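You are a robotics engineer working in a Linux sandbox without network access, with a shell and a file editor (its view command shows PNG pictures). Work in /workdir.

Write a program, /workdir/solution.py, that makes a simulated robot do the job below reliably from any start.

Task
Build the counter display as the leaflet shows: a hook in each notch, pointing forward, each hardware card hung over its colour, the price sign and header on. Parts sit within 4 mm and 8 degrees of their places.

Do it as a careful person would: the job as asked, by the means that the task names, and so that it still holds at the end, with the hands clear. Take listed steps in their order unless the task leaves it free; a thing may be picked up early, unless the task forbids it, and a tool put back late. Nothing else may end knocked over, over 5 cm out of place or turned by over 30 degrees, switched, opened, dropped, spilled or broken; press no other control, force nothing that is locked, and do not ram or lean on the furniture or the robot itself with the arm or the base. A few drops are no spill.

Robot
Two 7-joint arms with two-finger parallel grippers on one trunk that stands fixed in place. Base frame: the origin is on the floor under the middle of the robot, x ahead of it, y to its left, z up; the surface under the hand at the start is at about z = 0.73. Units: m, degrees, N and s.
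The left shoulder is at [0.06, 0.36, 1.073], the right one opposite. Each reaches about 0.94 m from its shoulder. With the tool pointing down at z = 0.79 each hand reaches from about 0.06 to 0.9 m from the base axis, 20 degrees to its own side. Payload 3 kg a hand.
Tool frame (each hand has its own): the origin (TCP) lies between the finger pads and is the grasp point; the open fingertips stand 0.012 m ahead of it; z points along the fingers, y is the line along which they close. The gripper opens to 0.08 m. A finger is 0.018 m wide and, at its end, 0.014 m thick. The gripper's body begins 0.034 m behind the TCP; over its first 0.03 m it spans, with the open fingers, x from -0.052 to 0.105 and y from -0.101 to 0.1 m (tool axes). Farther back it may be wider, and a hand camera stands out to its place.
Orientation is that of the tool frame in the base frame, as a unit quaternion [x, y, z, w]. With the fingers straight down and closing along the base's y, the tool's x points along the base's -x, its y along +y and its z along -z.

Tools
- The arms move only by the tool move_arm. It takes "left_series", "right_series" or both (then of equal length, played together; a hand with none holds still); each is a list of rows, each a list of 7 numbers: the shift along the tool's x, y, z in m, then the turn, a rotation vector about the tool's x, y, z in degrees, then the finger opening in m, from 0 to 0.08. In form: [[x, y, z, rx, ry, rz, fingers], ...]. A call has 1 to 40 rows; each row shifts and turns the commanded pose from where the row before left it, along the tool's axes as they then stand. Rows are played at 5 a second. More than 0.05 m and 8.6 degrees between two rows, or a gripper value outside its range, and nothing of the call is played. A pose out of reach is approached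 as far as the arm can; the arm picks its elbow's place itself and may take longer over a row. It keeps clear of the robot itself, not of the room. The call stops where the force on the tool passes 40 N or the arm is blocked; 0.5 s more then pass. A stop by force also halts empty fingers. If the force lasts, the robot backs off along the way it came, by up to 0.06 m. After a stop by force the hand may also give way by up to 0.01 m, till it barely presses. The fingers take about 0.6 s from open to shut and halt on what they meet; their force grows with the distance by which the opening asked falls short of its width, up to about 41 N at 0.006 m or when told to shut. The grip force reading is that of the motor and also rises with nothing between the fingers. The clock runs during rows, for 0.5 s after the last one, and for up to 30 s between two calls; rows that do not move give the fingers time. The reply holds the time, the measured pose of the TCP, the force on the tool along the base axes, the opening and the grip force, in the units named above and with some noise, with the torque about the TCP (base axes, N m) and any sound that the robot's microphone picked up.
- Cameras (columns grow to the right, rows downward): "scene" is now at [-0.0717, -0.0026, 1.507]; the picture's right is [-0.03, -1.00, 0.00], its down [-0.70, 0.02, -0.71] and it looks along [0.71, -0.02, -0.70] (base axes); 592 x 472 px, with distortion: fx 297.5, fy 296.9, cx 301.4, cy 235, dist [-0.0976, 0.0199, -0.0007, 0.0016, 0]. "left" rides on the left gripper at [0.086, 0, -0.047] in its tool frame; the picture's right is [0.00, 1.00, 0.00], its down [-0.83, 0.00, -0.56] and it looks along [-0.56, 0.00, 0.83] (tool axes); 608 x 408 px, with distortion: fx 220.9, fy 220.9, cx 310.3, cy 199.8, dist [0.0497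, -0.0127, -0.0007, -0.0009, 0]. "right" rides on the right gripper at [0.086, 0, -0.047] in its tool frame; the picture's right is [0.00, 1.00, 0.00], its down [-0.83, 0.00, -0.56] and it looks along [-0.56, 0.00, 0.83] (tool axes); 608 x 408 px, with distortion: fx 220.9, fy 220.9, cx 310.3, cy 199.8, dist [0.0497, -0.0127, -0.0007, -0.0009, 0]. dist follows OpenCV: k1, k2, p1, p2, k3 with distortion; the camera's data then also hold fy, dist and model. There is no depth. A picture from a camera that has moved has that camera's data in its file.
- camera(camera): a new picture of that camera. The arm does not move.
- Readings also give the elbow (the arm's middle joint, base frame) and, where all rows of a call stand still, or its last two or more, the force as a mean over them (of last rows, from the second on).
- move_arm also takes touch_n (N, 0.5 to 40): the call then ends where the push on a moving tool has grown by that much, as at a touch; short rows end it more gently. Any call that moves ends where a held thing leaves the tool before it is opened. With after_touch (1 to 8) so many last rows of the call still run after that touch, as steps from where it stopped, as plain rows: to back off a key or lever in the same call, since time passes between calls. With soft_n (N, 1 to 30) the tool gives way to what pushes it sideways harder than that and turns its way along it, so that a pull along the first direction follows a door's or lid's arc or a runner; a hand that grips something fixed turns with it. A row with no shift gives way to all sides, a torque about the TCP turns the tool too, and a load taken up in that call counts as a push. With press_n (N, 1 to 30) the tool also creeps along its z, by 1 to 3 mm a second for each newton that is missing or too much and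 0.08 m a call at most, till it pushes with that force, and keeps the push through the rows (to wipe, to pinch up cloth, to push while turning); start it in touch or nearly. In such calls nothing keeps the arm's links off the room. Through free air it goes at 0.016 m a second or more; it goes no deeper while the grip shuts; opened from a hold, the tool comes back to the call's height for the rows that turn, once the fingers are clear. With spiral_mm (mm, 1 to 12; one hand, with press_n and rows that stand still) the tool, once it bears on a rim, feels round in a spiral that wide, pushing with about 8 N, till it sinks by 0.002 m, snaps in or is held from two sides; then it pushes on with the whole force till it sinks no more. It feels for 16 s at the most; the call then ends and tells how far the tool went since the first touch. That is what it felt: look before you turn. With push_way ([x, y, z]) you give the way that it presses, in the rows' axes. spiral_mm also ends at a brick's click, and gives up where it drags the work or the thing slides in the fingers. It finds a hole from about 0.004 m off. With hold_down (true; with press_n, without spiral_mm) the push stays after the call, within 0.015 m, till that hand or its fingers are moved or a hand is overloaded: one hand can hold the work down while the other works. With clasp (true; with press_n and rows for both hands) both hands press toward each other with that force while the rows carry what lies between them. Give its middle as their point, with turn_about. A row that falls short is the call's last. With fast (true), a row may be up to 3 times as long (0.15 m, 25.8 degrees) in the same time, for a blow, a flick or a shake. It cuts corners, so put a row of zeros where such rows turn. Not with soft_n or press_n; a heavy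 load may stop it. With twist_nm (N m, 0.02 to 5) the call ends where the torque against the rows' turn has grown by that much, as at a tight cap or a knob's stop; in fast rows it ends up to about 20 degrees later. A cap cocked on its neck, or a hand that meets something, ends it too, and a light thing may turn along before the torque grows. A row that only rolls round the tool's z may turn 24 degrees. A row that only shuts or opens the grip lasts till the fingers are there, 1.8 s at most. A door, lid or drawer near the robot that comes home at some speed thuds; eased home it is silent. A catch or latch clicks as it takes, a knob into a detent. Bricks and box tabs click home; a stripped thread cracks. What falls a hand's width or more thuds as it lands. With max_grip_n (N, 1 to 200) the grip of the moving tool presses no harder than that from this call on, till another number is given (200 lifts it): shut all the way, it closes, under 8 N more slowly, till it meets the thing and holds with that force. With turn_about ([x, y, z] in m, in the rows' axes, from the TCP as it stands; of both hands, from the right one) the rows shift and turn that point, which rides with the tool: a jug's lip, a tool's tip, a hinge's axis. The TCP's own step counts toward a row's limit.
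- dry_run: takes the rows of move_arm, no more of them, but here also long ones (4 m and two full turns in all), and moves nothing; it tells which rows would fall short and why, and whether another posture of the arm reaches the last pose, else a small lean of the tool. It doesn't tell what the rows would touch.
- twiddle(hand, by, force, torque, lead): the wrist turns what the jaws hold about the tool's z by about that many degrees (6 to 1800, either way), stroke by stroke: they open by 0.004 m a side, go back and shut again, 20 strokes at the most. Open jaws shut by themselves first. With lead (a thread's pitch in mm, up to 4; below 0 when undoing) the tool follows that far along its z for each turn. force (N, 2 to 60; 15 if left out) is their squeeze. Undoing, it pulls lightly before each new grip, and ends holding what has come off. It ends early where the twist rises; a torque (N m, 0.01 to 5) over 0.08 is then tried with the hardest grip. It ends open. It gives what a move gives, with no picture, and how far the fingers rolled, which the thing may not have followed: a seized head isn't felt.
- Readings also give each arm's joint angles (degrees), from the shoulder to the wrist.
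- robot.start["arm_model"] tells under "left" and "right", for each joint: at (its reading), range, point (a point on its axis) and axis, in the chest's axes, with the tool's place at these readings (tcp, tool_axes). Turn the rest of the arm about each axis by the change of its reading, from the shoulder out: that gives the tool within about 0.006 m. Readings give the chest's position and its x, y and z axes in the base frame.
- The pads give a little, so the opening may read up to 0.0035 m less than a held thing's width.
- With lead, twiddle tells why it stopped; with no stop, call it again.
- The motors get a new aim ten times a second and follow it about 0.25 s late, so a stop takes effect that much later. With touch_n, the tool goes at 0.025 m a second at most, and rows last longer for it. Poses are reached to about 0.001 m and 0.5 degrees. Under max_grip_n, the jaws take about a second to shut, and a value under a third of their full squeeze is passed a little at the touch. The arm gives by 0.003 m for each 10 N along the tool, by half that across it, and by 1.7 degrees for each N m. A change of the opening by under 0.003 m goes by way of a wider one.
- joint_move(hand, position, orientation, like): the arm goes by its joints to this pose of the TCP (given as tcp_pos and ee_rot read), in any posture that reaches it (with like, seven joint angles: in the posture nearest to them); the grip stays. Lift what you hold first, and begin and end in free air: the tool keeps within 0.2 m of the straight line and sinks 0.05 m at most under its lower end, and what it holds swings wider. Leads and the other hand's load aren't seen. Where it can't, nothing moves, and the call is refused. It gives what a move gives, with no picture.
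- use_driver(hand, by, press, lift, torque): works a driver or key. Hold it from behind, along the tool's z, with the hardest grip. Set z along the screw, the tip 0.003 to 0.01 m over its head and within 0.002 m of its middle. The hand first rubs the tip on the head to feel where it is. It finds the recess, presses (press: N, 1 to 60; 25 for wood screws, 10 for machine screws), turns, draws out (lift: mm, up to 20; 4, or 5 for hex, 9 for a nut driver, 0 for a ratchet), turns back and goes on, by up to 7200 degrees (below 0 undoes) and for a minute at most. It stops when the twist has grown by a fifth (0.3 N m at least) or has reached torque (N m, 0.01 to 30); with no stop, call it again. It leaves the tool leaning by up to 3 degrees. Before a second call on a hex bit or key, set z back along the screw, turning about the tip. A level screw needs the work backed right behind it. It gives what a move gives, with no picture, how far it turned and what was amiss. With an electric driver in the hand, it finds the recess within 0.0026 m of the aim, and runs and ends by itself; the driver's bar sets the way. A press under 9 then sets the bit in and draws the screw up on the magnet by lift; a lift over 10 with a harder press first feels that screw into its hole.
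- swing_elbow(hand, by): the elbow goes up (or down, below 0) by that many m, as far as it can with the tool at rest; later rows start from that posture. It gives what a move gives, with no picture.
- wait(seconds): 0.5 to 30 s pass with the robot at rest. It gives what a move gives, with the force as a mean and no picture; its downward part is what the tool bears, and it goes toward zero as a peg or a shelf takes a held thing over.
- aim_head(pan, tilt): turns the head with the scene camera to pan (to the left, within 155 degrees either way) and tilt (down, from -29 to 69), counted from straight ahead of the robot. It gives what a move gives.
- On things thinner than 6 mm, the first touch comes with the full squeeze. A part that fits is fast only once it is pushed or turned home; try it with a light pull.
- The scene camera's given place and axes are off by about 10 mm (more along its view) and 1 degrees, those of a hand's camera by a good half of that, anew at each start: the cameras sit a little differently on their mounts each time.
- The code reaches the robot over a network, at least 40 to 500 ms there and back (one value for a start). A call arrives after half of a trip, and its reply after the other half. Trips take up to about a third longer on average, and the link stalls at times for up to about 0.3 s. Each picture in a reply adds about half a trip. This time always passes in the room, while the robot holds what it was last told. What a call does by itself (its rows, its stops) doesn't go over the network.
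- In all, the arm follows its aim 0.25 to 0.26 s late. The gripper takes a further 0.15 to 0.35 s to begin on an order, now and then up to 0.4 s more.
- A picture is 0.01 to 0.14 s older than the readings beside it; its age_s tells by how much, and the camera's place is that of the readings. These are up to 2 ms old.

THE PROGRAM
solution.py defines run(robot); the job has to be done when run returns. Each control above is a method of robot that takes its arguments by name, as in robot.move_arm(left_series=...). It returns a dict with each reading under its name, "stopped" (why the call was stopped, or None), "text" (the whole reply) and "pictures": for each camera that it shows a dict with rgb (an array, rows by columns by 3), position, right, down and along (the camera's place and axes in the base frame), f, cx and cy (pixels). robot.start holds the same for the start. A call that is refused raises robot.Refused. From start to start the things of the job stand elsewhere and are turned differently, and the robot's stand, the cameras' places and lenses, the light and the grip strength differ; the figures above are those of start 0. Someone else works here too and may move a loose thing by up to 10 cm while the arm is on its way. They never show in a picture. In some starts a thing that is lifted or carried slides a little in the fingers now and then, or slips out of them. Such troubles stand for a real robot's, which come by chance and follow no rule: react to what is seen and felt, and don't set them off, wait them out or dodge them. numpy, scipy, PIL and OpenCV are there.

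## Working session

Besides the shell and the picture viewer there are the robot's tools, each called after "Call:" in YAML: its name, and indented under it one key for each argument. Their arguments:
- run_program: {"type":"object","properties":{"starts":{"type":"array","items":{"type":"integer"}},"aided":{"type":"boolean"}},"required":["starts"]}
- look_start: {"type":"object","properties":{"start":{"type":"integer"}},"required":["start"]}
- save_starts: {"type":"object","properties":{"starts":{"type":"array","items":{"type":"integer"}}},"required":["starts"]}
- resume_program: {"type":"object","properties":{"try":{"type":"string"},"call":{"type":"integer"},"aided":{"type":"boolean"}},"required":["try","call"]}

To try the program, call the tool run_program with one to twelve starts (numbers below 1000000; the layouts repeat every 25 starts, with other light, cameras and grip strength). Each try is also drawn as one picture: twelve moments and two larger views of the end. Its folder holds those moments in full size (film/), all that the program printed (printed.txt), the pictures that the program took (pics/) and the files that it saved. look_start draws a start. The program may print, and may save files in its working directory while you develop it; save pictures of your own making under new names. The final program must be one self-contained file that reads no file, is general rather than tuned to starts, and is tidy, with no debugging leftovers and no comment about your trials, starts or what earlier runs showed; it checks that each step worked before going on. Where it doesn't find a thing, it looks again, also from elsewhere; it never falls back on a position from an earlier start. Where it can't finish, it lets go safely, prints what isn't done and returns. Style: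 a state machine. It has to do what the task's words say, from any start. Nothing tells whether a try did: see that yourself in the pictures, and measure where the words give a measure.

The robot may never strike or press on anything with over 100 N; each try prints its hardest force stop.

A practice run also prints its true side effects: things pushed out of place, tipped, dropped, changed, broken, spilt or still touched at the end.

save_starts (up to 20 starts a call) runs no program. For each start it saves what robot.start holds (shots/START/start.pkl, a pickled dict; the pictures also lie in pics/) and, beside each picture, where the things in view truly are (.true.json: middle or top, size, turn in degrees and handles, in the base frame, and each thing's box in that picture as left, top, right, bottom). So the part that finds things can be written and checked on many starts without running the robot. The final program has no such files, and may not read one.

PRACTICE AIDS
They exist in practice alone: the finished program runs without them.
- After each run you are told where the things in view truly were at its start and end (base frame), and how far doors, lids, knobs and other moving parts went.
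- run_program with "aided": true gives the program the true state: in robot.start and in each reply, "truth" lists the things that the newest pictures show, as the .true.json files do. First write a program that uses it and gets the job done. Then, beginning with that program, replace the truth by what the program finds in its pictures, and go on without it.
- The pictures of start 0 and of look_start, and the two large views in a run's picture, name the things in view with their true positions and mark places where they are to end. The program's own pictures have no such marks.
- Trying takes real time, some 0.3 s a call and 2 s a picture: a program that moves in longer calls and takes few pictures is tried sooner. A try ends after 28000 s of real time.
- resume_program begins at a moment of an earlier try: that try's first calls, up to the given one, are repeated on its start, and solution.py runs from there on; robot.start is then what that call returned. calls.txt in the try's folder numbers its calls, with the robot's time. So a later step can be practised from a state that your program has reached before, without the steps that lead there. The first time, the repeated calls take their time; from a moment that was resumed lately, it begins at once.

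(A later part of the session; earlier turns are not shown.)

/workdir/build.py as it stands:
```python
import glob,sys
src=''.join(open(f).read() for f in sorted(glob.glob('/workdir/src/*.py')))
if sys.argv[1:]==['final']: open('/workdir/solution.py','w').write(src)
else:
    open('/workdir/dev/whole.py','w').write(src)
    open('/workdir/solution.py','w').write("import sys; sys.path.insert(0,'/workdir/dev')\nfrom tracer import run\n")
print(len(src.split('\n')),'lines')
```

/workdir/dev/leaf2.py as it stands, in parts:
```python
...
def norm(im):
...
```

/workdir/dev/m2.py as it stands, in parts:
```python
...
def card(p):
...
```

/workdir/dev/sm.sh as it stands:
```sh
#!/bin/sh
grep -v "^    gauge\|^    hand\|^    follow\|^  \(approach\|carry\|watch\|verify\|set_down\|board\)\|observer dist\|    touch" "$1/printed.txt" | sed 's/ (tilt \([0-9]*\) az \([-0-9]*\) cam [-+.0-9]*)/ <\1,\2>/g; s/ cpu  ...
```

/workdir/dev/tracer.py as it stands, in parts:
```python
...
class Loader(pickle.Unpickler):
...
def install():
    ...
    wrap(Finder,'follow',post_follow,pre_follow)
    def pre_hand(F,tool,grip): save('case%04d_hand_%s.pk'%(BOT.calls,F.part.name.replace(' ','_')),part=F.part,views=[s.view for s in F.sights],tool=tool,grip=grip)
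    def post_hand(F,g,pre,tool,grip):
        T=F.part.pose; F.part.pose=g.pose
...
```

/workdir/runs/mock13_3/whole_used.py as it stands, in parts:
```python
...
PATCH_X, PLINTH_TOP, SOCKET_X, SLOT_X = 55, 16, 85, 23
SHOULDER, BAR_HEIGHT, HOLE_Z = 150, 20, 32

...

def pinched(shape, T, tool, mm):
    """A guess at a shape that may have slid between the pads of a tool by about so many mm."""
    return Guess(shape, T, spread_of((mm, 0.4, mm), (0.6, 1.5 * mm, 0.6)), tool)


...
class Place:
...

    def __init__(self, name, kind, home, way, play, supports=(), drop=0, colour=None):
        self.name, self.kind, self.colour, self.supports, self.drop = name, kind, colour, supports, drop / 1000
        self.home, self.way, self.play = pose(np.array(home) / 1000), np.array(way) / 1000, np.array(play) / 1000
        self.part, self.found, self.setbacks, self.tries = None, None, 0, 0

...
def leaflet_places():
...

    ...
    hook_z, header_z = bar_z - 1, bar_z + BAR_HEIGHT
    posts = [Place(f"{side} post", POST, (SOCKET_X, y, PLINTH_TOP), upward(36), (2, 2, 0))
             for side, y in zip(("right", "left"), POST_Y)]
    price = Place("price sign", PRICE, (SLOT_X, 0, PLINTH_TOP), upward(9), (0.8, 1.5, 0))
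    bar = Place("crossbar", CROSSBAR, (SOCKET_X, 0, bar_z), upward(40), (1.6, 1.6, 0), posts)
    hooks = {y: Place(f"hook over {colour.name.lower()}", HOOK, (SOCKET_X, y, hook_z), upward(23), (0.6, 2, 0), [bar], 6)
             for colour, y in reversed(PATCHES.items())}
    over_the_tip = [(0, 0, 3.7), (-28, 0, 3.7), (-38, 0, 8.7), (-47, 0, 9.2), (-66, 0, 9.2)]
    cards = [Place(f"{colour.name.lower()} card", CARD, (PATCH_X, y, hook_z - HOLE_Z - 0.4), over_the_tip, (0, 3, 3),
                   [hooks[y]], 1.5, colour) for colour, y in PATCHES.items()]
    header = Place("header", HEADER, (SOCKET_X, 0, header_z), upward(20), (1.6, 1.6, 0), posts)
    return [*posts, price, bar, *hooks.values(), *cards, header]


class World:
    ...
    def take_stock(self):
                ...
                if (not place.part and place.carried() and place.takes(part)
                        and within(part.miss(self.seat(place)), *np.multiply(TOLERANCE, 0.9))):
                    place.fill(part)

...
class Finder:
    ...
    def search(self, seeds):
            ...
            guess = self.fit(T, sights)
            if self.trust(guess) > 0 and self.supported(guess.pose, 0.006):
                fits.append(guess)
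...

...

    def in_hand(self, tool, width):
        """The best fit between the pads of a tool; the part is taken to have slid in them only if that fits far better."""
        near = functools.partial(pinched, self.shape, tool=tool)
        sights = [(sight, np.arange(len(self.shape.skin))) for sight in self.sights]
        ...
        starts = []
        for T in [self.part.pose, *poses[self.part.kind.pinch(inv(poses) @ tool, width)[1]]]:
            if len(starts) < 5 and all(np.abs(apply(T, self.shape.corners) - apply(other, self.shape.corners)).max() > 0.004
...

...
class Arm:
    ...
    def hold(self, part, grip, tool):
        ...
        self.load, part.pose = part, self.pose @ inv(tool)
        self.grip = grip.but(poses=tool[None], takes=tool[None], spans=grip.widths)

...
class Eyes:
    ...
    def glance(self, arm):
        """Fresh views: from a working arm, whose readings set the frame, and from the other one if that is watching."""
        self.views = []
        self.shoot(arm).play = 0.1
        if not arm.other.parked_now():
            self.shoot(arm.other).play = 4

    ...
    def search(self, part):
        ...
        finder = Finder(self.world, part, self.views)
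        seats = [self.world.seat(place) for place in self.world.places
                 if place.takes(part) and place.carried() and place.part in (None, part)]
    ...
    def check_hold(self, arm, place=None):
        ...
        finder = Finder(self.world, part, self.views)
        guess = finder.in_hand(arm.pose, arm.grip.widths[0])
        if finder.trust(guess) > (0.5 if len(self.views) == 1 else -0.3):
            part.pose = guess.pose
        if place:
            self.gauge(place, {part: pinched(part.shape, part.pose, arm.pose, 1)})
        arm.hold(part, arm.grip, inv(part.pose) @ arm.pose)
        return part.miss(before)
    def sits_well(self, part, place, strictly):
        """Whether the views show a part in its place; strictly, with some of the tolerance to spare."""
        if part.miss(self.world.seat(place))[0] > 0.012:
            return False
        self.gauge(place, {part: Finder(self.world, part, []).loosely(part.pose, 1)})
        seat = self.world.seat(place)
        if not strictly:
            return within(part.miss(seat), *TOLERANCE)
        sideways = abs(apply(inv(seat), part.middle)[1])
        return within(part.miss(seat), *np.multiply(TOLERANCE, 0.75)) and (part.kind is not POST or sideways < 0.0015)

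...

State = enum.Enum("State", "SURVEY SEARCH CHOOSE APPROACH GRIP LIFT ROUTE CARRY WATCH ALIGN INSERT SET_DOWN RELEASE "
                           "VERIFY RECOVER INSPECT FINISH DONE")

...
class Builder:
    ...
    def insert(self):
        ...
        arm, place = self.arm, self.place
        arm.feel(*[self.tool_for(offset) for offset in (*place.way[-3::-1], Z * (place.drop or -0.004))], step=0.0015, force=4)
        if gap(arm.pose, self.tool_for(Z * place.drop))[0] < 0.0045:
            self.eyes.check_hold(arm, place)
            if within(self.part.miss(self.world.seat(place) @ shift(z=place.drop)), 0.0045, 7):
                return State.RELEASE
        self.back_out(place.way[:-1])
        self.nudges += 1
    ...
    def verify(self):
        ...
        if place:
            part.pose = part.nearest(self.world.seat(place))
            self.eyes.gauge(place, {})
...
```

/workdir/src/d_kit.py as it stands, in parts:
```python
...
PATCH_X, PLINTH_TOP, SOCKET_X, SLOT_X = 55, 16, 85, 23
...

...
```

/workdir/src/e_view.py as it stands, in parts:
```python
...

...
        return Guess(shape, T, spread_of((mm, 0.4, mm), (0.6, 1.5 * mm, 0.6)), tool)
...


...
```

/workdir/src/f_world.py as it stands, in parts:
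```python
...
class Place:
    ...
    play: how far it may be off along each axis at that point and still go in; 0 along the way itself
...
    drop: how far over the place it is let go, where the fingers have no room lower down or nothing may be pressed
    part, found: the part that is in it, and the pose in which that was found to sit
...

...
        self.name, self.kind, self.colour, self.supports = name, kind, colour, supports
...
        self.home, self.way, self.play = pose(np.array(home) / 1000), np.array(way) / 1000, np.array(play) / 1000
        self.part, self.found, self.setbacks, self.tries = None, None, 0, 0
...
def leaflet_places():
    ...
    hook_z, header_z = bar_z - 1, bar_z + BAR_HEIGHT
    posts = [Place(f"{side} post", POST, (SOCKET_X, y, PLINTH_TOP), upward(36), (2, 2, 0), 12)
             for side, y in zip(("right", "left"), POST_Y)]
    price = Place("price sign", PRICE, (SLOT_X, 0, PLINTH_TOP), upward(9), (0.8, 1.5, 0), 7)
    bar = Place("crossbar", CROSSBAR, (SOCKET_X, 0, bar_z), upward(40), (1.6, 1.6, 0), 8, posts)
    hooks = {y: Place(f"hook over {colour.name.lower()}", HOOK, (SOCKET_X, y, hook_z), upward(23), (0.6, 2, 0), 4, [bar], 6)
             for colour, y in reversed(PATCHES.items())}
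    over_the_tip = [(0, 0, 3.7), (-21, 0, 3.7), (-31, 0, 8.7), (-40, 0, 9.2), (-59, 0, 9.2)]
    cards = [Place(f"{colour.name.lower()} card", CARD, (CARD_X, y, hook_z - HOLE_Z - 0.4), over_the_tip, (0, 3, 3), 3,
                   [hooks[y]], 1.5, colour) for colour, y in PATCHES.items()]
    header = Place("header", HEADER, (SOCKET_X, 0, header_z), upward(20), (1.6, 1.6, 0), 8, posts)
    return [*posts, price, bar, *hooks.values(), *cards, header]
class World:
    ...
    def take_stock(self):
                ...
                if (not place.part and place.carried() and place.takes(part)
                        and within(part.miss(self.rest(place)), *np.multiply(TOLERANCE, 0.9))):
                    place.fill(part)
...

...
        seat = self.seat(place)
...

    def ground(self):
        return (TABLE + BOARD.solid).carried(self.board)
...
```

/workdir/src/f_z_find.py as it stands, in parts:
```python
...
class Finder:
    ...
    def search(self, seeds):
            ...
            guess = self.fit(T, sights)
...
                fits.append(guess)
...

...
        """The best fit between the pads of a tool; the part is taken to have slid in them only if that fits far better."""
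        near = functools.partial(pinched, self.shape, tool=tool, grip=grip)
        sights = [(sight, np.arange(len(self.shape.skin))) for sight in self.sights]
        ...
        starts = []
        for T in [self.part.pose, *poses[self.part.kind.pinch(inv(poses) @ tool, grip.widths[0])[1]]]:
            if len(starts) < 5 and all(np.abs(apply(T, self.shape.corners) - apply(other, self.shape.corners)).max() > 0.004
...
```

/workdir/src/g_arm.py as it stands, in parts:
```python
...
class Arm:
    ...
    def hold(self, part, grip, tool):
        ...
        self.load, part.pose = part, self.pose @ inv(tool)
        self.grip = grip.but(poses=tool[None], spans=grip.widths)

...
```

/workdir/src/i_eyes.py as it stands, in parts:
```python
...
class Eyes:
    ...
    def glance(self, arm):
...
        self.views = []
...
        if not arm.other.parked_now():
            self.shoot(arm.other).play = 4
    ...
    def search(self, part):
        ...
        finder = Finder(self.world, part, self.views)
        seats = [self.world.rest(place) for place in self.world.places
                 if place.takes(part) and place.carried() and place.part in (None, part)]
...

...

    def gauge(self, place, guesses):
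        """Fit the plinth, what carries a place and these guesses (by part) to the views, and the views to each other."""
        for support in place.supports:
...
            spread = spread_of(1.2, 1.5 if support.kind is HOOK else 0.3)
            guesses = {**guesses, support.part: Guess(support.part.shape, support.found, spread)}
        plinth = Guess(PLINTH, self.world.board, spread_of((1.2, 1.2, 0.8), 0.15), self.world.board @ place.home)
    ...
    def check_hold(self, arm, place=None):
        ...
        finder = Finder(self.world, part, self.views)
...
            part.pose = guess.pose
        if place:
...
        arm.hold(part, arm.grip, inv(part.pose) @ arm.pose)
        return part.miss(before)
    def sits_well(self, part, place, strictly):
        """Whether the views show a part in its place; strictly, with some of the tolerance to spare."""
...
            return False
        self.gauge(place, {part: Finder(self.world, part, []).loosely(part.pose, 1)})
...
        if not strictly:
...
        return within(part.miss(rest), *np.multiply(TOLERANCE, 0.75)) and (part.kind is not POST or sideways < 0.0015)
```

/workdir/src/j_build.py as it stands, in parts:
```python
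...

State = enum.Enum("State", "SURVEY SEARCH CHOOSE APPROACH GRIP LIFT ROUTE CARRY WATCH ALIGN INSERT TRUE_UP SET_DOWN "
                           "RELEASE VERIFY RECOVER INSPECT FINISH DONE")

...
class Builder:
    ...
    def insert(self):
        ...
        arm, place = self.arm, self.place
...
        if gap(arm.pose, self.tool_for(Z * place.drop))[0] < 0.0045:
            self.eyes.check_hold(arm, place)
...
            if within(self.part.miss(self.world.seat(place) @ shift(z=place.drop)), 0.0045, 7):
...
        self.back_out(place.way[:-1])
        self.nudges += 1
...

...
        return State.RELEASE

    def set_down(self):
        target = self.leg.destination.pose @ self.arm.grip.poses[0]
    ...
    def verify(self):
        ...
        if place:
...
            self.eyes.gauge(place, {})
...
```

```bash
cd /workdir && python - <<'E'
import re
def sub(f,a,b,n=1):
    s=open('src/'+f).read(); assert s.count(a)>=1,(f,a); assert n!=1 or s.count(a)==1,(f,a,s.count(a)); open('src/'+f,'w').write(s.replace(a,b))
# places
sub('d_kit.py',"SHOULDER, BAR_HEIGHT, HOLE_Z = 150, 20, 32","SHOULDER, BAR_HEIGHT, HOLE_Z, CARD_X = 150, 20, 32, 48")
sub('f_world.py','''    drop: how far over''','''    force: the push (N) that it may take to get a part in
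    drop: how far over''')
sub('f_world.py','''    def __init__(self, name, kind, home, way, play, supports=(), drop=0, colour=None):
        self.name, self.kind, self.colour, self.supports, self.drop = name, kind, colour, supports, drop / 1000
''','''    def __init__(self, name, kind, home, way, play, force, supports=(), drop=0, colour=None):
        self.name, self.kind, self.colour, self.supports = name, kind, colour, supports
        self.force, self.drop = force, drop / 1000
''')
sub('f_world.py',"upward(36), (2, 2, 0))","upward(36), (2, 2, 0), 12)")
sub('f_world.py',"upward(9), (0.8, 1.5, 0))","upward(9), (0.8, 1.5, 0), 7)")
sub('f_world.py',"upward(40), (1.6, 1.6, 0), posts)","upward(40), (1.6, 1.6, 0), 8, posts)")
sub('f_world.py',"upward(23), (0.6, 2, 0), [bar], 6)","upward(23), (0.6, 2, 0), 4, [bar], 6)")
sub('f_world.py',"[(0, 0, 3.7), (-28, 0, 3.7), (-38, 0, 8.7), (-47, 0, 9.2), (-66, 0, 9.2)]","[(0, 0, 3.7), (-21, 0, 3.7), (-31, 0, 8.7), (-40, 0, 9.2), (-59, 0, 9.2)]")
sub('f_world.py',"(PATCH_X, y, hook_z - HOLE_Z - 0.4), over_the_tip, (0, 3, 3),\n","(CARD_X, y, hook_z - HOLE_Z - 0.4), over_the_tip, (0, 3, 3), 3,\n")
sub('f_world.py',"upward(20), (1.6, 1.6, 0), posts)","upward(20), (1.6, 1.6, 0), 8, posts)")
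sub('f_world.py',"within(part.miss(self.seat(place)), *np.multiply(TOLERANCE, 0.9))","within(part.miss(self.rest(place)), *np.multiply(TOLERANCE, 0.9))")
sub('f_world.py','''    def ground(self):''','''    def rest(self, place):
        """The pose in which a part stays when it is let go in its seat: a card hangs plumb, however its hook may droop."""
        seat = self.seat(place)
        hole = HOLE_Z / 1000 * Z
        return moved(frame(apply(seat, hole), Z, seat[:3, 0]), -hole) if place.kind is CARD else seat

    def ground(self):''')
# squared grips
sub('e_view.py','''def pinched(shape, T, tool, mm):
    """A guess at a shape that may have slid between the pads of a tool by about so many mm."""
    return Guess(shape, T, spread_of((mm, 0.4, mm), (0.6, 1.5 * mm, 0.6)), tool)
''','''def pinched(shape, T, tool, grip, mm):
    """A guess at a shape that may have slid between the pads of a tool by about so many mm; a firm grip keeps it square."""
    if not grip.firm[0]:
        return Guess(shape, T, spread_of((mm, 0.4, mm), (0.6, 1.5 * mm, 0.6)), tool)
    square, askew = grip.takes[0], 0.1 + 250 * grip.widths[0] ** 2
    slide = twist(untwist(inv(T @ square) @ tool) * (1, 0, 1, 0, 1, 0))
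    return Guess(shape, tool @ inv(square @ slide), spread_of((mm, 0.1, mm), (askew, 1.5 * mm, askew)), tool)
''')
sub('f_z_find.py',"def in_hand(self, tool, width):","def in_hand(self, tool, grip):")
sub('f_z_find.py',"functools.partial(pinched, self.shape, tool=tool)","functools.partial(pinched, self.shape, tool=tool, grip=grip)")
sub('f_z_find.py',"pinch(inv(poses) @ tool, width)","pinch(inv(poses) @ tool, grip.widths[0])")
sub('f_z_find.py',"if self.trust(guess) > 0 and self.supported(guess.pose, 0.006):","if self.trust(guess) > 0 and guess.area > 200 and self.supported(guess.pose, 0.006):")
sub('g_arm.py',"grip.but(poses=tool[None], takes=tool[None], spans=grip.widths)","grip.but(poses=tool[None], spans=grip.widths)")
sub('i_eyes.py','''        """Fresh views: from a working arm, whose readings set the frame, and from the other one if that is watching."""
        self.views = []
        self.shoot(arm).play = 0.1
''','''        """Fresh views: from a working arm, whose readings or load set the frame, and from the other one if that is watching."""
        self.views = []
        self.shoot(arm).play = 1.5 if arm.load else 0.1
''')
sub('i_eyes.py',"seats = [self.world.seat(place) for place","seats = [self.world.rest(place) for place")
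sub('i_eyes.py','''    def gauge(self, place, guesses):
        """Fit the plinth, what carries a place and these guesses (by part) to the views, and the views to each other."""
        for support in place.supports:
            spread = spread_of(1.2, 1.5 if support.kind is HOOK else 0.3)
''','''    def follow_droop(self, place):
        """Note how far the hook in a place has drooped under the weight of the cards."""
        hook, fits = place.part, []
        for degrees in (0, -2.5, 2.5, 5):
            guess = Guess(hook.shape, place.found @ turn(Y, -degrees), spread_of(1.2, 1), place.found)
            adjust([guess], self.views, self.world.shown(hook))
            fits.append((guess.edge_support - 20 * bool(degrees), guess.first))
        place.found = max(fits, key=lambda fit: fit[0])[1]

    def gauge(self, place, guesses):
        """Fit the plinth, what carries a place and these guesses (by part) to the views, and the views to each other."""
        for support in place.supports:
            if support.kind is HOOK:
                self.follow_droop(support)
            spread = spread_of(1.2, 1.5 if support.kind is HOOK else 0.3)
''')
sub('i_eyes.py','''        guess = finder.in_hand(arm.pose, arm.grip.widths[0])
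        if finder.trust(guess) > (0.5 if len(self.views) == 1 else -0.3):
            part.pose = guess.pose
        if place:
            self.gauge(place, {part: pinched(part.shape, part.pose, arm.pose, 1)})
''','''        guess = finder.in_hand(arm.pose, arm.grip)
        has_slid = not within(part.miss(guess.pose), 0.0015, 2.5)
        if has_slid and finder.trust(guess) > (0.5 if len(self.views) == 1 else -0.3):
            part.pose = guess.pose
        if place:
            self.gauge(place, {part: pinched(part.shape, part.pose, arm.pose, arm.grip, 1)})
''')
sub('i_eyes.py','''        if part.miss(self.world.seat(place))[0] > 0.012:
            return False
        self.gauge(place, {part: Finder(self.world, part, []).loosely(part.pose, 1)})
        seat = self.world.seat(place)
        if not strictly:
            return within(part.miss(seat), *TOLERANCE)
        sideways = abs(apply(inv(seat), part.middle)[1])
        return within(part.miss(seat), *np.multiply(TOLERANCE, 0.75))''','''        if part.miss(self.world.rest(place))[0] > 0.012:
            return False
        self.gauge(place, {part: Finder(self.world, part, []).loosely(part.pose, 1)})
        rest = self.world.rest(place)
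        if not strictly:
            return within(part.miss(rest), *TOLERANCE)
        sideways = abs(apply(inv(rest), part.middle)[1])
        return within(part.miss(rest), *np.multiply(TOLERANCE, 0.75))''')
sub('j_build.py',"WATCH ALIGN INSERT SET_DOWN RELEASE \"\n                           \"VERIFY","WATCH ALIGN INSERT TRUE_UP SET_DOWN \"\n                           \"RELEASE VERIFY")
sub('j_build.py','''        arm.feel(*[self.tool_for(offset) for offset in (*place.way[-3::-1], Z * (place.drop or -0.004))], step=0.0015, force=4)
        if gap(arm.pose, self.tool_for(Z * place.drop))[0] < 0.0045:
            self.eyes.check_hold(arm, place)
            if within(self.part.miss(self.world.seat(place) @ shift(z=place.drop)), 0.0045, 7):
                return State.RELEASE
''','''        way = (*place.way[-3::-1], Z * (place.drop or -0.007))
        arm.feel(*[self.tool_for(offset) for offset in way], step=0.0015, force=place.force)
        if gap(arm.pose, self.tool_for(Z * place.drop))[0] < 0.0045:
            self.eyes.check_hold(arm, place)
            if place.kind is CARD:
                arm.feel(self.tool_for(Z * place.drop), step=0.0015, force=place.force)
            if within(self.part.miss(self.world.seat(place) @ shift(z=place.drop)), 0.0045, 7):
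                return State.TRUE_UP if place.kind in (CROSSBAR, HEADER) else State.RELEASE
''')
sub('j_build.py','''    def set_down(self):''','''    def true_up(self):
        """Rock the posts back and upright again: with their feet at the front of the sockets, the cards cannot lean them."""
        arm, back = self.arm, self.world.plinth[:3, 0]
        upright = moved(arm.pose, back * (back @ (apply(self.world.plinth @ self.place.home, self.part.shape.middle) - self.part.middle)))
        arm.glide(moved(arm.pose, 0.0015 * Z))
        arm.feel(moved(upright, 0.0055 * back + 0.001 * Z), step=0.0008, force=4)
        arm.glide(moved(upright, 0.0005 * back), step=0.0015)
        return State.RELEASE

    def set_down(self):''')
sub('j_build.py',"part.pose = part.nearest(self.world.seat(place))","part.pose = part.nearest(self.world.rest(place))")
s=open('dev/tracer.py').read()
s=s.replace("def pre_hand(F,tool,width)","def pre_hand(F,tool,grip)").replace("tool=tool,width=width)","tool=tool,grip=grip)").replace("def post_hand(F,g,pre,tool,width)","def post_hand(F,g,pre,tool,grip)")
open('dev/tracer.py','w').write(s)
E
python build.py; grep -n "touch" runs/012_start54/printed.txt | head -20; grep -B3 -A3 "changed by as much" runs/012_start54/moves.txt | head -40
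```

```text
2586 lines
11:    touch #74 short [ 1.   0.6 15.4] F [0.3 0.4 0.1] [2. 0. 4.]
33:    touch #112 short [-1.3  0.4  5.5] F [1.1 0.7 1.8] [  7. -16.   1.]
47:    touch #139 short [-0.1  0.2 15.4] F [0.5 0.1 0.3] [-1. -2. -2.]
75:    touch #191 short [-0.4 -0.1  5.8] F [ 0.7 -0.4  0.6] [-4. -6.  2.]
94:    touch #228 short [ 0.3  0.5 10.5] F [-1.2  0.   0.1] [2. 2. 6.]
97:    touch #239 short [-0.  -0.1  3.9] F [ 0.7  0.5 -0.4] [2. 1. 0.]
116:    touch #277 short [-0.2 -0.5  4.6] F [-0.1  1.   1.4] [-14.  -2.   3.]
149:    touch #338 short [ 0.  -0.  14.4] F [0.1 0.3 0.3] [ 0. -3.  1.]
196:    touch #441 short [-0.   0.2 15.8] F [-0.1  0.6  0. ] [-5.  1. -1.]
302:    touch #663 short [ 0.2 -0.1 15.8] F [0.1 0.  0. ] [-2.  4. -2.]
356:    touch #774 short [-0.5  0.3  4.3] F [0.  0.6 0.9] [ 0. -4.  5.]
135 t257 joint_move left  [874.6 328.1 862.8] F [-0.2, 0.7, -0.2] [-0.03, 0.0, -0.02] w 20.6  
136 t259 joint_move left  [740.  366.2 805.5] F [-0.8, 0.7, -0.5] [0.0, -0.01, 0.0] w 20.6  
138 t262 move_arm left 9 [739.9 366.7 771.4] F [-0.2, 0.4, 0.1] [-0.01, -0.02, 0.0] w 20.6  
139 t264 move_arm left 16 [739.7 366.5 766.2] F [0.5, 0.1, 0.3] [-0.01, -0.02, -0.02] w 20.6 stopped in row 5 (left hand): the force on the tool changed by as much 
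140 t265 move_arm left 1 [739.7 366.5 766.2] F [-1.0, -0.8, -0.1] [0.0, -0.02, 0.02] w 28.7  
141 t268 move_arm left 13 [717.7 400.9 809.3] F [-0.8, 0.3, 0.5] [-0.01, 0.0, -0.01] w 28.7  
143 t271 move_arm left 1 [717.9 400.7 809.2] F [-0.4, 0.4, -0.1] [0.02, 0.02, 0.01] w 25.5  
--
333 t554 move_arm left 13 [625.7 277.6 822.8] F [0.0, -0.1, -0.2] [0.01, -0.02, 0.0] w 15.0  
335 t558 joint_move left  [594.6 174.7 813.8] F [-0.3, 0.2, 0.3] [0.01, 0.01, 0.01] w 15.0  
337 t561 move_arm left 9 [595.7 176.  778.9] F [0.7, 0.3, -2.1] [0.0, -0.03, 0.0] w 15.0  
338 t563 move_arm left 16 [595.  175.  773.4] F [0.1, 0.3, 0.3] [0.0, -0.03, 0.01] w 15.0 stopped in row 6 (left hand): the force on the tool changed by as much 
339 t564 move_arm left 1 [595.  175.1 773.4] F [-0.1, 0.0, -0.1] [0.0, 0.0, -0.01] w 24.3  
340 t567 move_arm left 12 [607.9 200.5 827.2] F [-0.3, -0.3, -0.3] [-0.02, 0.0, 0.01] w 24.3  
342 t572 joint_move left  [ 419.9  480.3 1053.3] F [0.1, 0.8, -0.3] [-0.02, 0.0, -0.03] w 24.3  
--
437 t702 joint_move left  [706.  175.8 865.9] F [-0.4, -0.1, 0.4] [0.01, 0.03, -0.01] w 15.7  
438 t704 joint_move left  [635.7 195.3 796.2] F [1.1, 0.2, 0.1] [0.0, 0.0, -0.02] w 15.7  
440 t707 move_arm left 9 [635.7 195.3 761. ] F [0.1, -0.9, 0.1] [0.02, -0.01, 0.01] w 15.7  
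441 t709 move_arm left 16 [635.8 195.4 756.8] F [-0.1, 0.6, 0.0] [-0.05, 0.01, -0.01] w 15.7 stopped in row 5 (left hand): the force on the tool changed by as much 
442 t710 move_arm left 1 [635.8 195.4 756.8] F [0.8, 0.3, 0.4] [-0.03, 0.07, 0.0] w 23.7  
443 t713 move_arm left 12 [634.9 196.2 817.1] F [-0.3, -0.6, 0.1] [0.0, -0.02, 0.03] w 23.7  
445 t715 move_arm left 1 [634.9 196.2 816.8] F [-0.1, -0.3, 0.6] [0.05, 0.03, 0.03] w 28.5  
```

```bash
cd /workdir && python - <<'E'
s=open('src/j_build.py').read()
s=s.replace("        arm.glide(moved(arm.pose, 0.0015 * Z))\n","")
open('src/j_build.py','w').write(s)
E
python build.py; cat > dev/dr1.py <<'E'
import sys,glob; sys.path.insert(0,'/workdir/dev')
from tracer import *
for run in sys.argv[1:]:
  for f in sorted(glob.glob('/workdir/runs/%s/case*hand*card.pk'%run)):
    d=load(f); b=d['b']; w=b.world
    if len(d['views'])<2 or not b.leg.destination.place: continue
    pl=b.leg.destination.place.supports[0]; hook=pl.part; out=[]
    def droop(T): return np.degrees(np.arcsin(T[2,0]))
    for deg in (0,-2.5,2.5,5):
        g=Guess(hook.shape,pl.found@turn(Y,-deg),spread_of(1.2,1),pl.found); adjust([g],d['views'],w.shown(hook))
        out.append('%4.0f(%4.1f)'%(g.edge_support,droop(g.pose)))
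    t=min([t for t in d['truth'] if 'hook' in t['name']],key=lambda t:np.linalg.norm(np.array(t['centre'])-hook.middle))
    print(f[-34:],'found %.1f est %.1f'%(droop(pl.found),droop(hook.pose)),' '.join(out),'len %.0f'%g.edge_length,'true',t['tilt'])
E
python dev/dr1.py 012_start52 012_start73 012_start55 2>&1 | cut -c1-170
```

```text
2585 lines
_start52/case0588_hand_red_card.pk found 0.9 est 2.5  353( 2.4)  304( 0.2)  385( 3.4)  357( 5.3) len 568 true 2
_start52/case0594_hand_red_card.pk found 0.9 est 2.7  322( 2.6)  278(-0.1)  346( 3.4)  302( 5.4) len 521 true 2
_start52/case0600_hand_red_card.pk found 0.9 est 1.6  340( 2.2)  268(-1.6)  344( 3.2)  335( 4.1) len 521 true 2
art52/case0630_hand_yellow_card.pk found 0.0 est 0.3  349( 0.3)  333(-0.5)  349( 1.5)  350( 3.4) len 484 true 1
art52/case0636_hand_yellow_card.pk found 0.0 est 0.5  331( 0.4)  325(-0.3)  332( 1.5)  333( 3.7) len 455 true 1
art52/case0642_hand_yellow_card.pk found 0.0 est -0.4  247(-0.6)  279(-1.2)  259( 1.5)  258( 3.1) len 398 true 0
start52/case0667_hand_blue_card.pk found 1.2 est 1.4  313( 1.2)  311( 0.6)  304( 2.9)  294( 4.3) len 404 true 2
start52/case0673_hand_blue_card.pk found 1.2 est 1.5  307( 1.3)  311( 0.7)  297( 3.0)  296( 4.1) len 410 true 2
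start52/case0679_hand_blue_card.pk found 1.2 est 1.6  267( 1.5)  265( 0.3)  242( 2.7)  222( 3.8) len 352 true 1
tart52/case0744_hand_green_card.pk found 1.5 est 2.0  295( 2.1)  289( 1.4)  290( 2.7)  265( 4.7) len 383 true 2
tart52/case0750_hand_green_card.pk found 1.5 est 2.1  267( 2.1)  256( 1.5)  263( 2.6)  253( 4.0) len 352 true 2
tart52/case0756_hand_green_card.pk found 1.5 est 2.2  248( 2.2)  236( 1.5)  241( 3.2)  233( 5.4) len 334 true 2
tart52/case0837_hand_green_card.pk found 1.5 est 2.4  142( 2.6)   90(-0.3)  148( 3.9)  143( 5.8) len 220 true 4
tart52/case0843_hand_green_card.pk found 1.5 est 2.9  163( 2.8)  132( 0.2)  193( 4.1)  192( 6.4) len 270 true 4
tart52/case0849_hand_green_card.pk found 1.5 est 2.7  125( 1.7)  124( 0.2)  138( 4.9)  145( 6.3) len 243 true 4
_start73/case0659_hand_red_card.pk found 0.9 est 1.9  337( 1.7)  338( 0.5)  330( 2.3)  318( 3.2) len 520 true 0
_start73/case0665_hand_red_card.pk found 0.9 est 1.7  370( 1.6)  344( 0.8)  359( 2.1)  325( 4.1) len 540 true 0
_start73/case0671_hand_red_card.pk found 0.9 est 5.8  357( 5.2)  278( 1.2)  385( 6.6)  395( 7.1) len 536 true 6
art73/case0699_hand_yellow_card.pk found -0.6 est -0.4  338(-0.6)  286(-2.0)  366( 1.7)  331( 3.8) len 595 true 0
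art73/case0705_hand_yellow_card.pk found -0.6 est 1.1  312( 0.8)  240(-1.8)  322( 1.3)  289( 2.4) len 521 true 0
art73/case0711_hand_yellow_card.pk found -0.6 est 1.7  282( 1.1)  278( 0.5)  264( 1.7)  283( 4.7) len 552 true 0
start73/case0760_hand_blue_card.pk found 0.5 est 4.0  344( 3.7)  318( 1.9)  373( 4.7)  379( 5.5) len 526 true 4
start73/case0766_hand_blue_card.pk found 0.5 est 4.1  337( 3.6)  309( 1.6)  355( 4.6)  359( 5.4) len 495 true 4
start73/case0771_hand_blue_card.pk found 0.5 est 4.0  369( 3.8)  328( 1.6)  406( 5.1)  408( 5.5) len 532 true 4
tart73/case0797_hand_green_card.pk found 2.3 est 3.5  322( 3.3)  317( 2.9)  323( 3.7)  309( 6.3) len 472 true 4
tart73/case0803_hand_green_card.pk found 2.3 est 3.4  291( 3.3)  284( 2.9)  293( 3.6)  279( 5.8) len 426 true 4
tart73/case0809_hand_green_card.pk found 2.3 est 3.3  273( 3.3)  271( 2.8)  272( 3.9)  246( 6.6) len 452 true 4
_start55/case0540_hand_red_card.pk found 2.4 est 3.8  306( 3.7)  261( 1.8)  312( 4.3)  265( 7.7) len 440 true 2
_start55/case0546_hand_red_card.pk found 2.4 est 3.7  299( 3.5)  281( 1.8)  302( 4.6)  255( 8.4) len 438 true 2
_start55/case0552_hand_red_card.pk found 2.4 est 3.8  344( 3.6)  314( 2.5)  346( 4.4)  297( 7.4) len 458 true 2
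art55/case0601_hand_yellow_card.pk found 0.3 est -0.1  315(-0.1)  303(-1.5)  354( 1.9)  335( 3.3) len 484 true 1
art55/case0607_hand_yellow_card.pk found 0.3 est -0.2  313(-0.2)  303(-0.8)  343( 1.9)  327( 3.2) len 456 true 1
art55/case0618_hand_yellow_card.pk found 0.3 est 1.1  290( 0.9)  284(-0.4)  312( 3.2)  311( 4.6) len 448 true 2
art55/case0624_hand_yellow_card.pk found 0.3 est -0.8  252(-0.5)  246(-1.6)  289( 2.7)  287( 3.7) len 407 true 2
start55/case0758_hand_blue_card.pk found 1.4 est 3.5  305( 3.4)  225( 0.7)  313( 4.1)  311( 5.0) len 430 true 5
start55/case0764_hand_blue_card.pk found 1.4 est 3.8  295( 3.5)  256( 1.9)  293( 4.4)  321( 5.2) len 427 true 5
start55/case0770_hand_blue_card.pk found 1.4 est 1.7  261( 2.2)  233( 0.4)  278( 3.5)  273( 5.2) len 402 true 4
tart55/case0937_hand_green_card.pk found 1.6 est 3.5  267( 3.2)  224( 0.8)  307( 5.2)  322( 6.0) len 455 true 6
tart55/case0943_hand_green_card.pk found 1.6 est 3.6  282( 3.4)  222( 0.9)  320( 5.3)  320( 6.1) len 460 true 6
tart55/case0949_hand_green_card.pk found 1.6 est 3.6  293( 3.2)  209( 0.3)  303( 4.2)  303( 5.2) len 454 true 4
tart55/case1130_hand_green_card.pk found 1.6 est 2.9  116( 3.0)   90(-0.4)  108( 3.7)  111( 5.7) len 207 true 2
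tart55/case1134_hand_green_card.pk found 1.6 est 2.5  123( 2.8)   89(-0.3)  127( 3.2)   78( 4.7) len 175 true 2
tart55/case1140_hand_green_card.pk found 1.6 est 1.9   73( 2.1)   62(-1.4)   85( 4.1)   57( 6.0) len 151 true 2
```

```bash
cd /workdir && dev/sm.sh runs/012_start55 150 | sed -n 14,60p; cat > dev/t_st3.py <<'E'
import sys; sys.path.insert(0,'/workdir/dev')
from tracer import *
def fresh(w):
    for p,q in zip(w.places,leaflet_places()): p.home,p.way,p.force=q.home,q.way,q.force
if __name__=='__main__':
  for f in sys.argv[1:]:
    d=load(f); b=d['b']; w=b.world; S=b.strategy; fresh(w)
    print(f); print('; '.join(p.name+where(w,p) for p in w.parts if p.kind is CARD))
    for part in [p for p in w.loose() if p.kind is CARD and p.middle[2]>0.8]:
        P=S.planner(part); site=site_of(w,part); print(part.name,'pinned',P.pinned(P.things),'way',(site.way*1000).round().tolist())
        g=CARD.grips
        for arm in b.rig.arms:
            e=np.isfinite(arm.chain.ease(site.paths(g.poses)).min(1)); r=g.gaps(site.pose,P.things,0.005)
            sc=P.rate(arm,g,site); print(arm.side,e.sum(),(e&(r>GRAZE)).sum(),'best room %.1f'%(1000*r[e].max()),np.isfinite(sc).sum())
        print('src',[(a.side,len(g)) for a,g,sc in P.sources(False)])
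E
python dev/t_st3.py runs/012_start55/state06{33,57}_choose.pk runs/012_start55/state0778_choose.pk runs/012_start55/state0958_choose.pk runs/012_start55/state1148_choose.pk
```

```text
LEG hook over blue: hook[-95 380  12] w16 left <30,-9> -> hook over blue <29,-0> real 1451
  RE-ROUTE hook over blue: hook[-93 378  65] w16 left <30,-8> -> [-150.  300.   12.] <31,-91> real 1506
LEG hook over blue: hook[-150  301   12] w21 right <30,-0> -> hook over blue <30,91> real 1555
  RE-ROUTE hook over blue: hook[-150  302   63] w21 right <30,-2> -> [-150.  100.   12.] <33,-0> real 1612
LEG hook over blue: hook[-150  100   12] w21 right <30,1> -> hook over blue <30,91> real 1654
LEG hook over yellow: hook[-196  237   -2] w21 left <60,-8> -> hook over yellow <30,-91> real 1802
LEG hook over yellow: hook[-200  238   -3] w21 left <60,-4> -> hook over yellow <30,-91> real 1826
LEG hook over red: hook[162 314  19] w3~ left <16,52> -> [ -0. 375.  12.] <45,-90> real 1974
grip: the hook is not in the fingers as it should be: they stand at 0.0 mm
  recover #457 t=718
LEG hook over red: hook[162 313  20] w21~~ left <43,-55> -> [ 15. 300.  12.] <40,-0> real 2044
LEG hook over red: hook[ 16 300  12] w21 left <15,-0> -> hook over red <15,-91> real 2132
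LEG red card: red card[-119 -151    8] w46 right <15,90> -> red card <77,1> real 2274
LEG yellow card: yellow card[-184 -213    4] w46 right <27,48> -> yellow card <75,0> real 2458
lift: the yellow card is caught on something
  recover #572 t=880
LEG yellow card: yellow card[-184 -213    5] w46 right <25,52> -> yellow card <75,0> real 2541
the yellow card sits badly and is taken again
LEG yellow card: header[-100  118   34] w6 left <0,-30> -> [-15. 325.  33.] <0,-175> real 2721
NO ERRAND for yellow card
  survey #657 t=997
NO ERRAND for yellow card
  survey #689 t=1045
LEG blue card: blue card[ -16 -159    7] w44 right <15,0> -> [-105. -150.    7.] <15,60> real 3093
LEG blue card: blue card[-105 -151    8] w31 right <0,-104> -> blue card <95,-0> real 3201
the blue card sits badly and is taken again
LEG blue card: yellow card[ 47  33 131] w46 right <91,4> -> [-105.    0.    7.] <0,-175> real 3398
NO ERRAND for blue card
  survey #806 t=1227
NO ERRAND for blue card
  survey #840 t=1283
LEG green card: green card[ 184 -343    2] w44~ right <21,-12> -> [-105. -175.    7.] <45,-60> real 3661
LEG green card: green card[-106 -176    8] w46 right <15,30> -> green card <80,0> real 3718
  RE-ROUTE green card: green card[-106 -175   59] w46 right <15,32> -> [-105. -150.    7.] <15,-30> real 3744
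LEG green card: green card[-106 -149    8] w31 left <15,-30> -> green card <80,0> real 3763
the green card sits badly and is taken again
LEG green card: blue card[ 53 -34 132] w46 right <77,-0> -> [-90. 150.   7.] <15,-0> real 3864
NO ERRAND for green card
  survey #980 t=1504
NO ERRAND for red card
  survey #1013 t=1556
LEG price sign: price sign[24 -1 32] w70 left <58,1> -> price sign <60,-0> real 4042
NO ERRAND for red card
  survey #1077 t=1649
LEG green card: green card[  49 -102  131] w46 right <16,-1> -> green card <21,1> real 4147
  inspect #1148 t=1769
NO ERRAND for green card
runs/012_start55/state0633_choose.pk
red card[ 56 102 133]; yellow card[ 47  33 131]; blue card[ -16 -159    7]; green card[ 184 -341    4]
yellow card pinned True way [[1.0, -0.0, 6.0], [-20.0, -0.0, 5.0], [-30.0, -1.0, 9.0], [-39.0, -1.0, 10.0], [-58.0, -1.0, 9.0]]
left 1029 271 best room 5.0 236
right 1029 271 best room 5.0 236
src []
runs/012_start55/state0657_choose.pk
red card[ 56 102 133]; yellow card[ 47  33 131]; blue card[ -16 -159    7]; green card[ 184 -341    4]
yellow card pinned True way [[1.0, -0.0, 6.0], [-20.0, -0.0, 5.0], [-30.0, -1.0, 9.0], [-39.0, -1.0, 10.0], [-58.0, -1.0, 9.0]]
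left 1029 382 best room 5.0 313
right 1029 382 best room 5.0 313
src []
runs/012_start55/state0778_choose.pk
red card[ 56 102 133]; yellow card[ 47  33 131]; blue card[ 53 -35 131]; green card[ 184 -342    2]
yellow card pinned False way [[-17.0, 2.0, 2.0], [-28.0, 2.0, 6.0], [-37.0, 2.0, 6.0], [-56.0, 2.0, 4.0]]
left 1029 279 best room 5.0 251
right 1029 279 best room 5.0 251
src [('left', 244), ('right', 244)]
blue card pinned True way [[-4.0, 0.0, 6.0], [-25.0, 0.0, 5.0], [-35.0, 0.0, 9.0], [-44.0, 0.0, 9.0], [-63.0, 0.0, 8.0]]
left 931 130 best room 5.0 116
right 1079 140 best room 5.0 126
src []
runs/012_start55/state0958_choose.pk
red card[ 55 102 132]; yellow card[-105    0    8]; blue card[ 53 -34 132]; green card[  48 -103  131]
blue card pinned True way [[-2.0, 1.0, 4.0], [-23.0, 1.0, 2.0], [-34.0, 1.0, 5.0], [-43.0, 1.0, 5.0], [-61.0, 1.0, 2.0]]
left 923 111 best room 5.0 111
right 1079 127 best room 5.0 127
src []
green card pinned True way [[0.0, 1.0, 5.0], [-21.0, 1.0, 4.0], [-31.0, 0.0, 8.0], [-40.0, 0.0, 8.0], [-59.0, 0.0, 7.0]]
left 771 305 best room 5.0 259
right 1115 339 best room 5.0 289
src []
runs/012_start55/state1148_choose.pk
red card[ 63 100 133]; yellow card[-105    0    8]; blue card[-91 148   8]; green card[  53 -102  133]
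red card pinned True way [[-13.0, 2.0, 2.0], [-34.0, 1.0, -0.0], [-44.0, 1.0, 4.0], [-53.0, 1.0, 3.0], [-72.0, 0.0, 1.0]]
left 1079 173 best room 5.0 173
right 869 151 best room 5.0 151
src []
```

```bash
cd /workdir && awk '/survey #980/,/inspect #1148/' runs/012_start55/printed.txt | cut -c1-200 | grep -v "follow.*\(hook\|post\|crossbar\|header\)" | head -70; python dev/tt.py 012_start55 card price | tail -22
```

```text
  survey #980 t=1504
    follow #1013 price sign 14v trust 1.2 g/a 3.2 a 4274 e 0.57/781 d 1.3 moved 3.7 0.7 err [-2.8  0.5 -2. ] (yaw -90.0 tilt 9)
    follow #1013 red card 14v trust 1.4 g/a 1.9 a 8095 e 0.60/1917 d 0.5 moved 8.5 3.6 err [-0.9  0.5  2.5] (yaw -91.0 tilt 4)
    follow #1013 green card 14v trust 0.7 g/a 1.2 a 10803 e 0.59/1736 d 0.6 moved 1.7 0.6 err [-2.3  1.4  2.2] (yaw 89.0 tilt 1)
  board [724.6 -29.9 740.9] crossbar[ 85   0 179]; header[-16 324  33]; post[ 84 151 112]; post[  85 -150  113]; price sign[24  0 34]; red card[ 63 101 133]; yellow card[-105   -1    8]; blue card[-91
NO ERRAND for red card
  survey #1013 t=1556
    follow #1044 price sign 14v trust 1.1 g/a 3.2 a 4338 e 0.55/790 d 1.0 moved 1.8 2.1 err [-2.4  0.4 -3.8] (yaw -90.0 tilt 9)
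    follow #1044 green card 14v trust 0.8 g/a 1.3 a 10250 e 0.69/1677 d 0.6 moved 0.5 0.8 err [-1.9  1.3  2. ] (yaw 89.0 tilt 1)
  board [724.6 -29.9 740.9] crossbar[ 85   0 179]; header[-16 325  33]; post[ 84 151 112]; post[  85 -150  113]; price sign[24 -1 32]; red card[ 63 100 133]; yellow card[-105   -1    8]; blue card[-91
LEG price sign: price sign[24 -1 32] w70 left (tilt 58 az 1 cam +0.8) -> price sign (tilt 60 az -0 cam +0.9) real 4042 cpu 177
  approach #1044 t=1606
    follow #1048 price sign 1v trust 1.0 g/a 3.2 a 2711 e 0.57/225 d 1.3 moved 3.3 2.2 err [-2.2 -0.2 -7.1] (yaw -90.0 tilt 9)
    follow #1050 price sign 2v trust 2.8 g/a 3.5 a 8731 e 0.83/481 d 0.5 moved 6.4 5.8 err [-1.1 -0.3 -0.8] (yaw -90.0 tilt 9)
    hand #1056 1v trust 3.3 g/a 3.8 a 2453 e 0.97/287 d 0.8 slid [ 0.6  0.3 -1.  -0.1  0.5 -0. ] err [-0.9 -0.   1. ] (yaw -90.0 tilt 9)
  carry #1056 t=1628
    hand #1058 1v trust 3.2 g/a 3.7 a 2486 e 0.97/299 d 0.7 slid [ 0.7  0.3 -0.3 -0.  -0.1 -0.1] err [-1.3 -0.5  0.6] (yaw -90.0 tilt 0)
  watch #1058 t=1630
    observer dist 271 elev 2 az -119 along-y 0.87
    hand #1061 2v trust 1.9 g/a 2.4 a 3270 e 0.91/389 d 0.6 slid [ 0.2 -0.1  0.   0.1 -0.   0.2] err [-1.2 -0.3  0.8] (yaw -90.0 tilt 0)
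    gauge 2v seat [-0.5 -0.9 -0.2 -0.   0.2 -0. ] part-seat [ 0.5  0.9 36.3  0.3 -0.2  0.1] d 0.5 err [-1.2 -0.   1. ] (yaw -90.0 tilt 0)
    hand #1067 2v trust 2.6 g/a 3.1 a 3113 e 0.88/380 d 0.6 slid [-0.5  0.1  0.4  0.3 -0.   0.4] err [-1.  -0.7  0.4] (yaw -90.0 tilt 1)
    gauge 2v seat [-0.5 -0.8 -0.1 -0.   0.4  0. ] part-seat [-0.3  0.4 12.6  1.   0.1  0.1] d 0.6 err [-1.  -0.4  0.4] (yaw -90.0 tilt 1)
    touch #1071 short [0.2 0.2 3.7] F [-1.  -0.7 -0.1] [ 2. -1.  0.]
    hand #1073 2v trust 2.8 g/a 3.3 a 2828 e 0.91/328 d 0.7 slid [ 0.9  0.2 -0.6  0.1  0.  -0.1] err [-0.6 -0.7  0.5] (yaw -90.0 tilt 1)
    gauge 2v seat [-0.4 -0.7  0.2 -0.1  0.4 -0. ] part-seat [ 0.1 -0.1  0.7  0.1 -0.1  0.3] d 0.7 err [-0.6 -0.8  0.8] (yaw -90.0 tilt 1)
  verify #1075 t=1649
    follow #1077 price sign 2v trust 2.8 g/a 3.3 a 3795 e 0.83/371 d 0.7 moved 1.1 0.7 err [-0.1 -0.5  0.2] (yaw -90.0 tilt 0)
    gauge 2v seat [-0.  -0.6 -0.2 -0.   0.3  0. ] part-seat [-0.1  0.1  0.7 -0.  -1.2 -0.1] d 0.5 err [-0.5 -0.4  1.4] (yaw -90.0 tilt 0)
NO ERRAND for red card
  survey #1077 t=1649
    follow #1113 green card 14v trust 0.5 g/a 1.0 a 8386 e 0.60/1725 d 0.5 moved 0.7 0.5 err [-1.2  1.4  2. ] (yaw 89.0 tilt 1)
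  board [724.6 -29.9 740.9] crossbar[ 85   0 179]; header[-16 324  33]; post[ 84 151 112]; post[  85 -150  113]; price sign[23  0 37]; red card[ 63 100 133]; yellow card[-105    0    8]; blue card[-91
LEG green card: green card[  49 -102  131] w46 right (tilt 16 az -1 cam -0.3) -> green card (tilt 21 az 1 cam -0.4) real 4147 cpu 186
  approach #1113 t=1707
    follow #1115 green card 1v trust 1.1 g/a 1.6 a 6146 e 0.70/503 d 0.4 moved 0.7 0.3 err [-0.8  1.9  1.6] (yaw 89.0 tilt 1)
    follow #1117 green card 2v trust 1.2 g/a 1.7 a 16706 e 0.73/1036 d 0.3 moved 0.3 0.2 err [-1.   2.1  1.7] (yaw 89.0 tilt 1)
    hand #1125 1v trust 0.7 g/a 1.2 a 18465 e 0.75/541 d 0.4 slid [-0.8  1.6 -0.3  0.   0.1 -0. ] err [-0.6  1.3  2. ] (yaw 89.0 tilt 1)
  carry #1125 t=1730
    hand #1127 1v trust 0.7 g/a 1.2 a 18445 e 0.75/542 d 0.4 slid [-0.1  0.1  0.3  0.1  0.3  0.2] err [-0.6  1.3  2.4] (yaw 90.0 tilt 7)
  watch #1127 t=1731
    observer dist 270 elev 6 az 93 along-y 0.99
    hand #1130 2v trust 0.6 g/a 1.1 a 18657 e 0.71/689 d 0.3 slid [ 0.1 -0.1  0.1 -0.1 -0.1 -0.4] err [-0.7  1.3  2.3] (yaw 90.0 tilt 7)
    gauge 2v seat [ 2.9  1.2  1.   1.9 -2.9  1.3] part-seat [-67.    1.5   4.2  -1.5  -3.4  -0.8] d 0.3 err [-0.7  1.2  2.3] (yaw 90.0 tilt 7)
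    hand #1134 2v trust 0.8 g/a 1.3 a 18809 e 0.70/685 d 0.3 slid [-0.1  0.1  0.   0.2 -0.   0.8] err [-0.9  1.9  2.4] (yaw 91.0 tilt 4)
    gauge 2v seat [ 1.4  0.6  1.1  1.9 -2.5  2.6] part-seat [-45.5   1.7   8.7  -0.1  -0.4  -2.4] d 0.3 err [-0.9  1.9  2.4] (yaw 91.0 tilt 4)
    hand #1140 2v trust 0.8 g/a 1.3 a 18606 e 0.66/690 d 0.4 slid [-0.2 -0.  -0.1  0.1 -0.1  0.1] err [-0.5  1.6  2.4] (yaw 93.0 tilt 4)
    gauge 2v seat [ 0.1  1.   1.4  2.1 -2.   2.9] part-seat [ 1.  -0.4  1.5 -0.2 -0.7 -0.6] d 0.3 err [-0.4  1.6  2.4] (yaw 93.0 tilt 4)
  verify #1142 t=1756
    follow #1144 green card 2v trust 0.5 g/a 1.0 a 7054 e 0.47/754 d 0.5 moved 2.5 0.2 err [-0.8  1.4  5.2] (yaw 93.0 tilt 2)
    gauge 2v seat [ 1.   0.7  0.8  0.8 -4.3  2.1] part-seat [-3.2 -0.2  0.4  1.1  2.3  0.9] d 0.3 err [-0.7  1.4  4.4] (yaw 93.0 tilt 2)
    gauge 3v seat [ 0.7  0.6  0.9  0.8 -3.9  2.4] part-seat [-2.7 -0.  -0.6  1.1  1.6  0.8] d 0.2 err [-0.4  1.5  3.6] (yaw 93.0 tilt 2)
  inspect #1148 t=1769
0214_insert   sign [23 -1 51] y-91 t0
0217_release  sign [23 -1 37] y-90 t0
0552_release  red [ 59 102 132] y-92 t6
0556_choose   red [ 56 102 132] y-92 t1
0621_insert   red [ 57 102 132] y-92 t1
0624_release  yellow [ 54  33 135] y91 t9 | yellow [ 54  33 134] y91 t9
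0626_verify   yellow [ 54  33 135] y91 t9 | yellow [ 54  33 134] y91 t9
0633_choose   red [ 57 102 130] y-92 t2 | yellow [ 49  33 130] y93 t1
0736_release  yellow [ 48  33 130] y93 t2
0770_release  red [ 56 102 130] y-92 t1 | yellow [ 48  33 129] y93 t1 | blue [ 56 -37 136] y90 t5
0778_choose   red [ 56 102 130] y-92 t2 | yellow [ 48  33 129] y93 t2 | blue [ 53 -35 130] y90 t2
0803_release  red [ 56 102 130] y-92 t1
0949_release  red [ 56 102 130] y-92 t2 | blue [ 54 -35 130] y90 t2 | green [  54 -103  136] y89 t12
0958_choose   green [  50 -103  130] y89 t1
0977_release  red [ 64 100 131] y-91 t4 | sign [26 -1 37] y-90 t9
1070_insert   red [ 64 100 131] y-91 t3 | sign [23  0 51] y-90 t1 | sign [23  0 50] y-90 t1
1073_release  sign [23  0 38] y-90 t1
1077_choose   sign [23  0 37] y-90 t0
1137_insert   red [ 65 100 132] y-91 t3
1140_release  green [  56 -103  134] y93 t4
1148_choose   red [ 63 100 131] y-91 t3 | green [  53 -103  130] y93 t2
```

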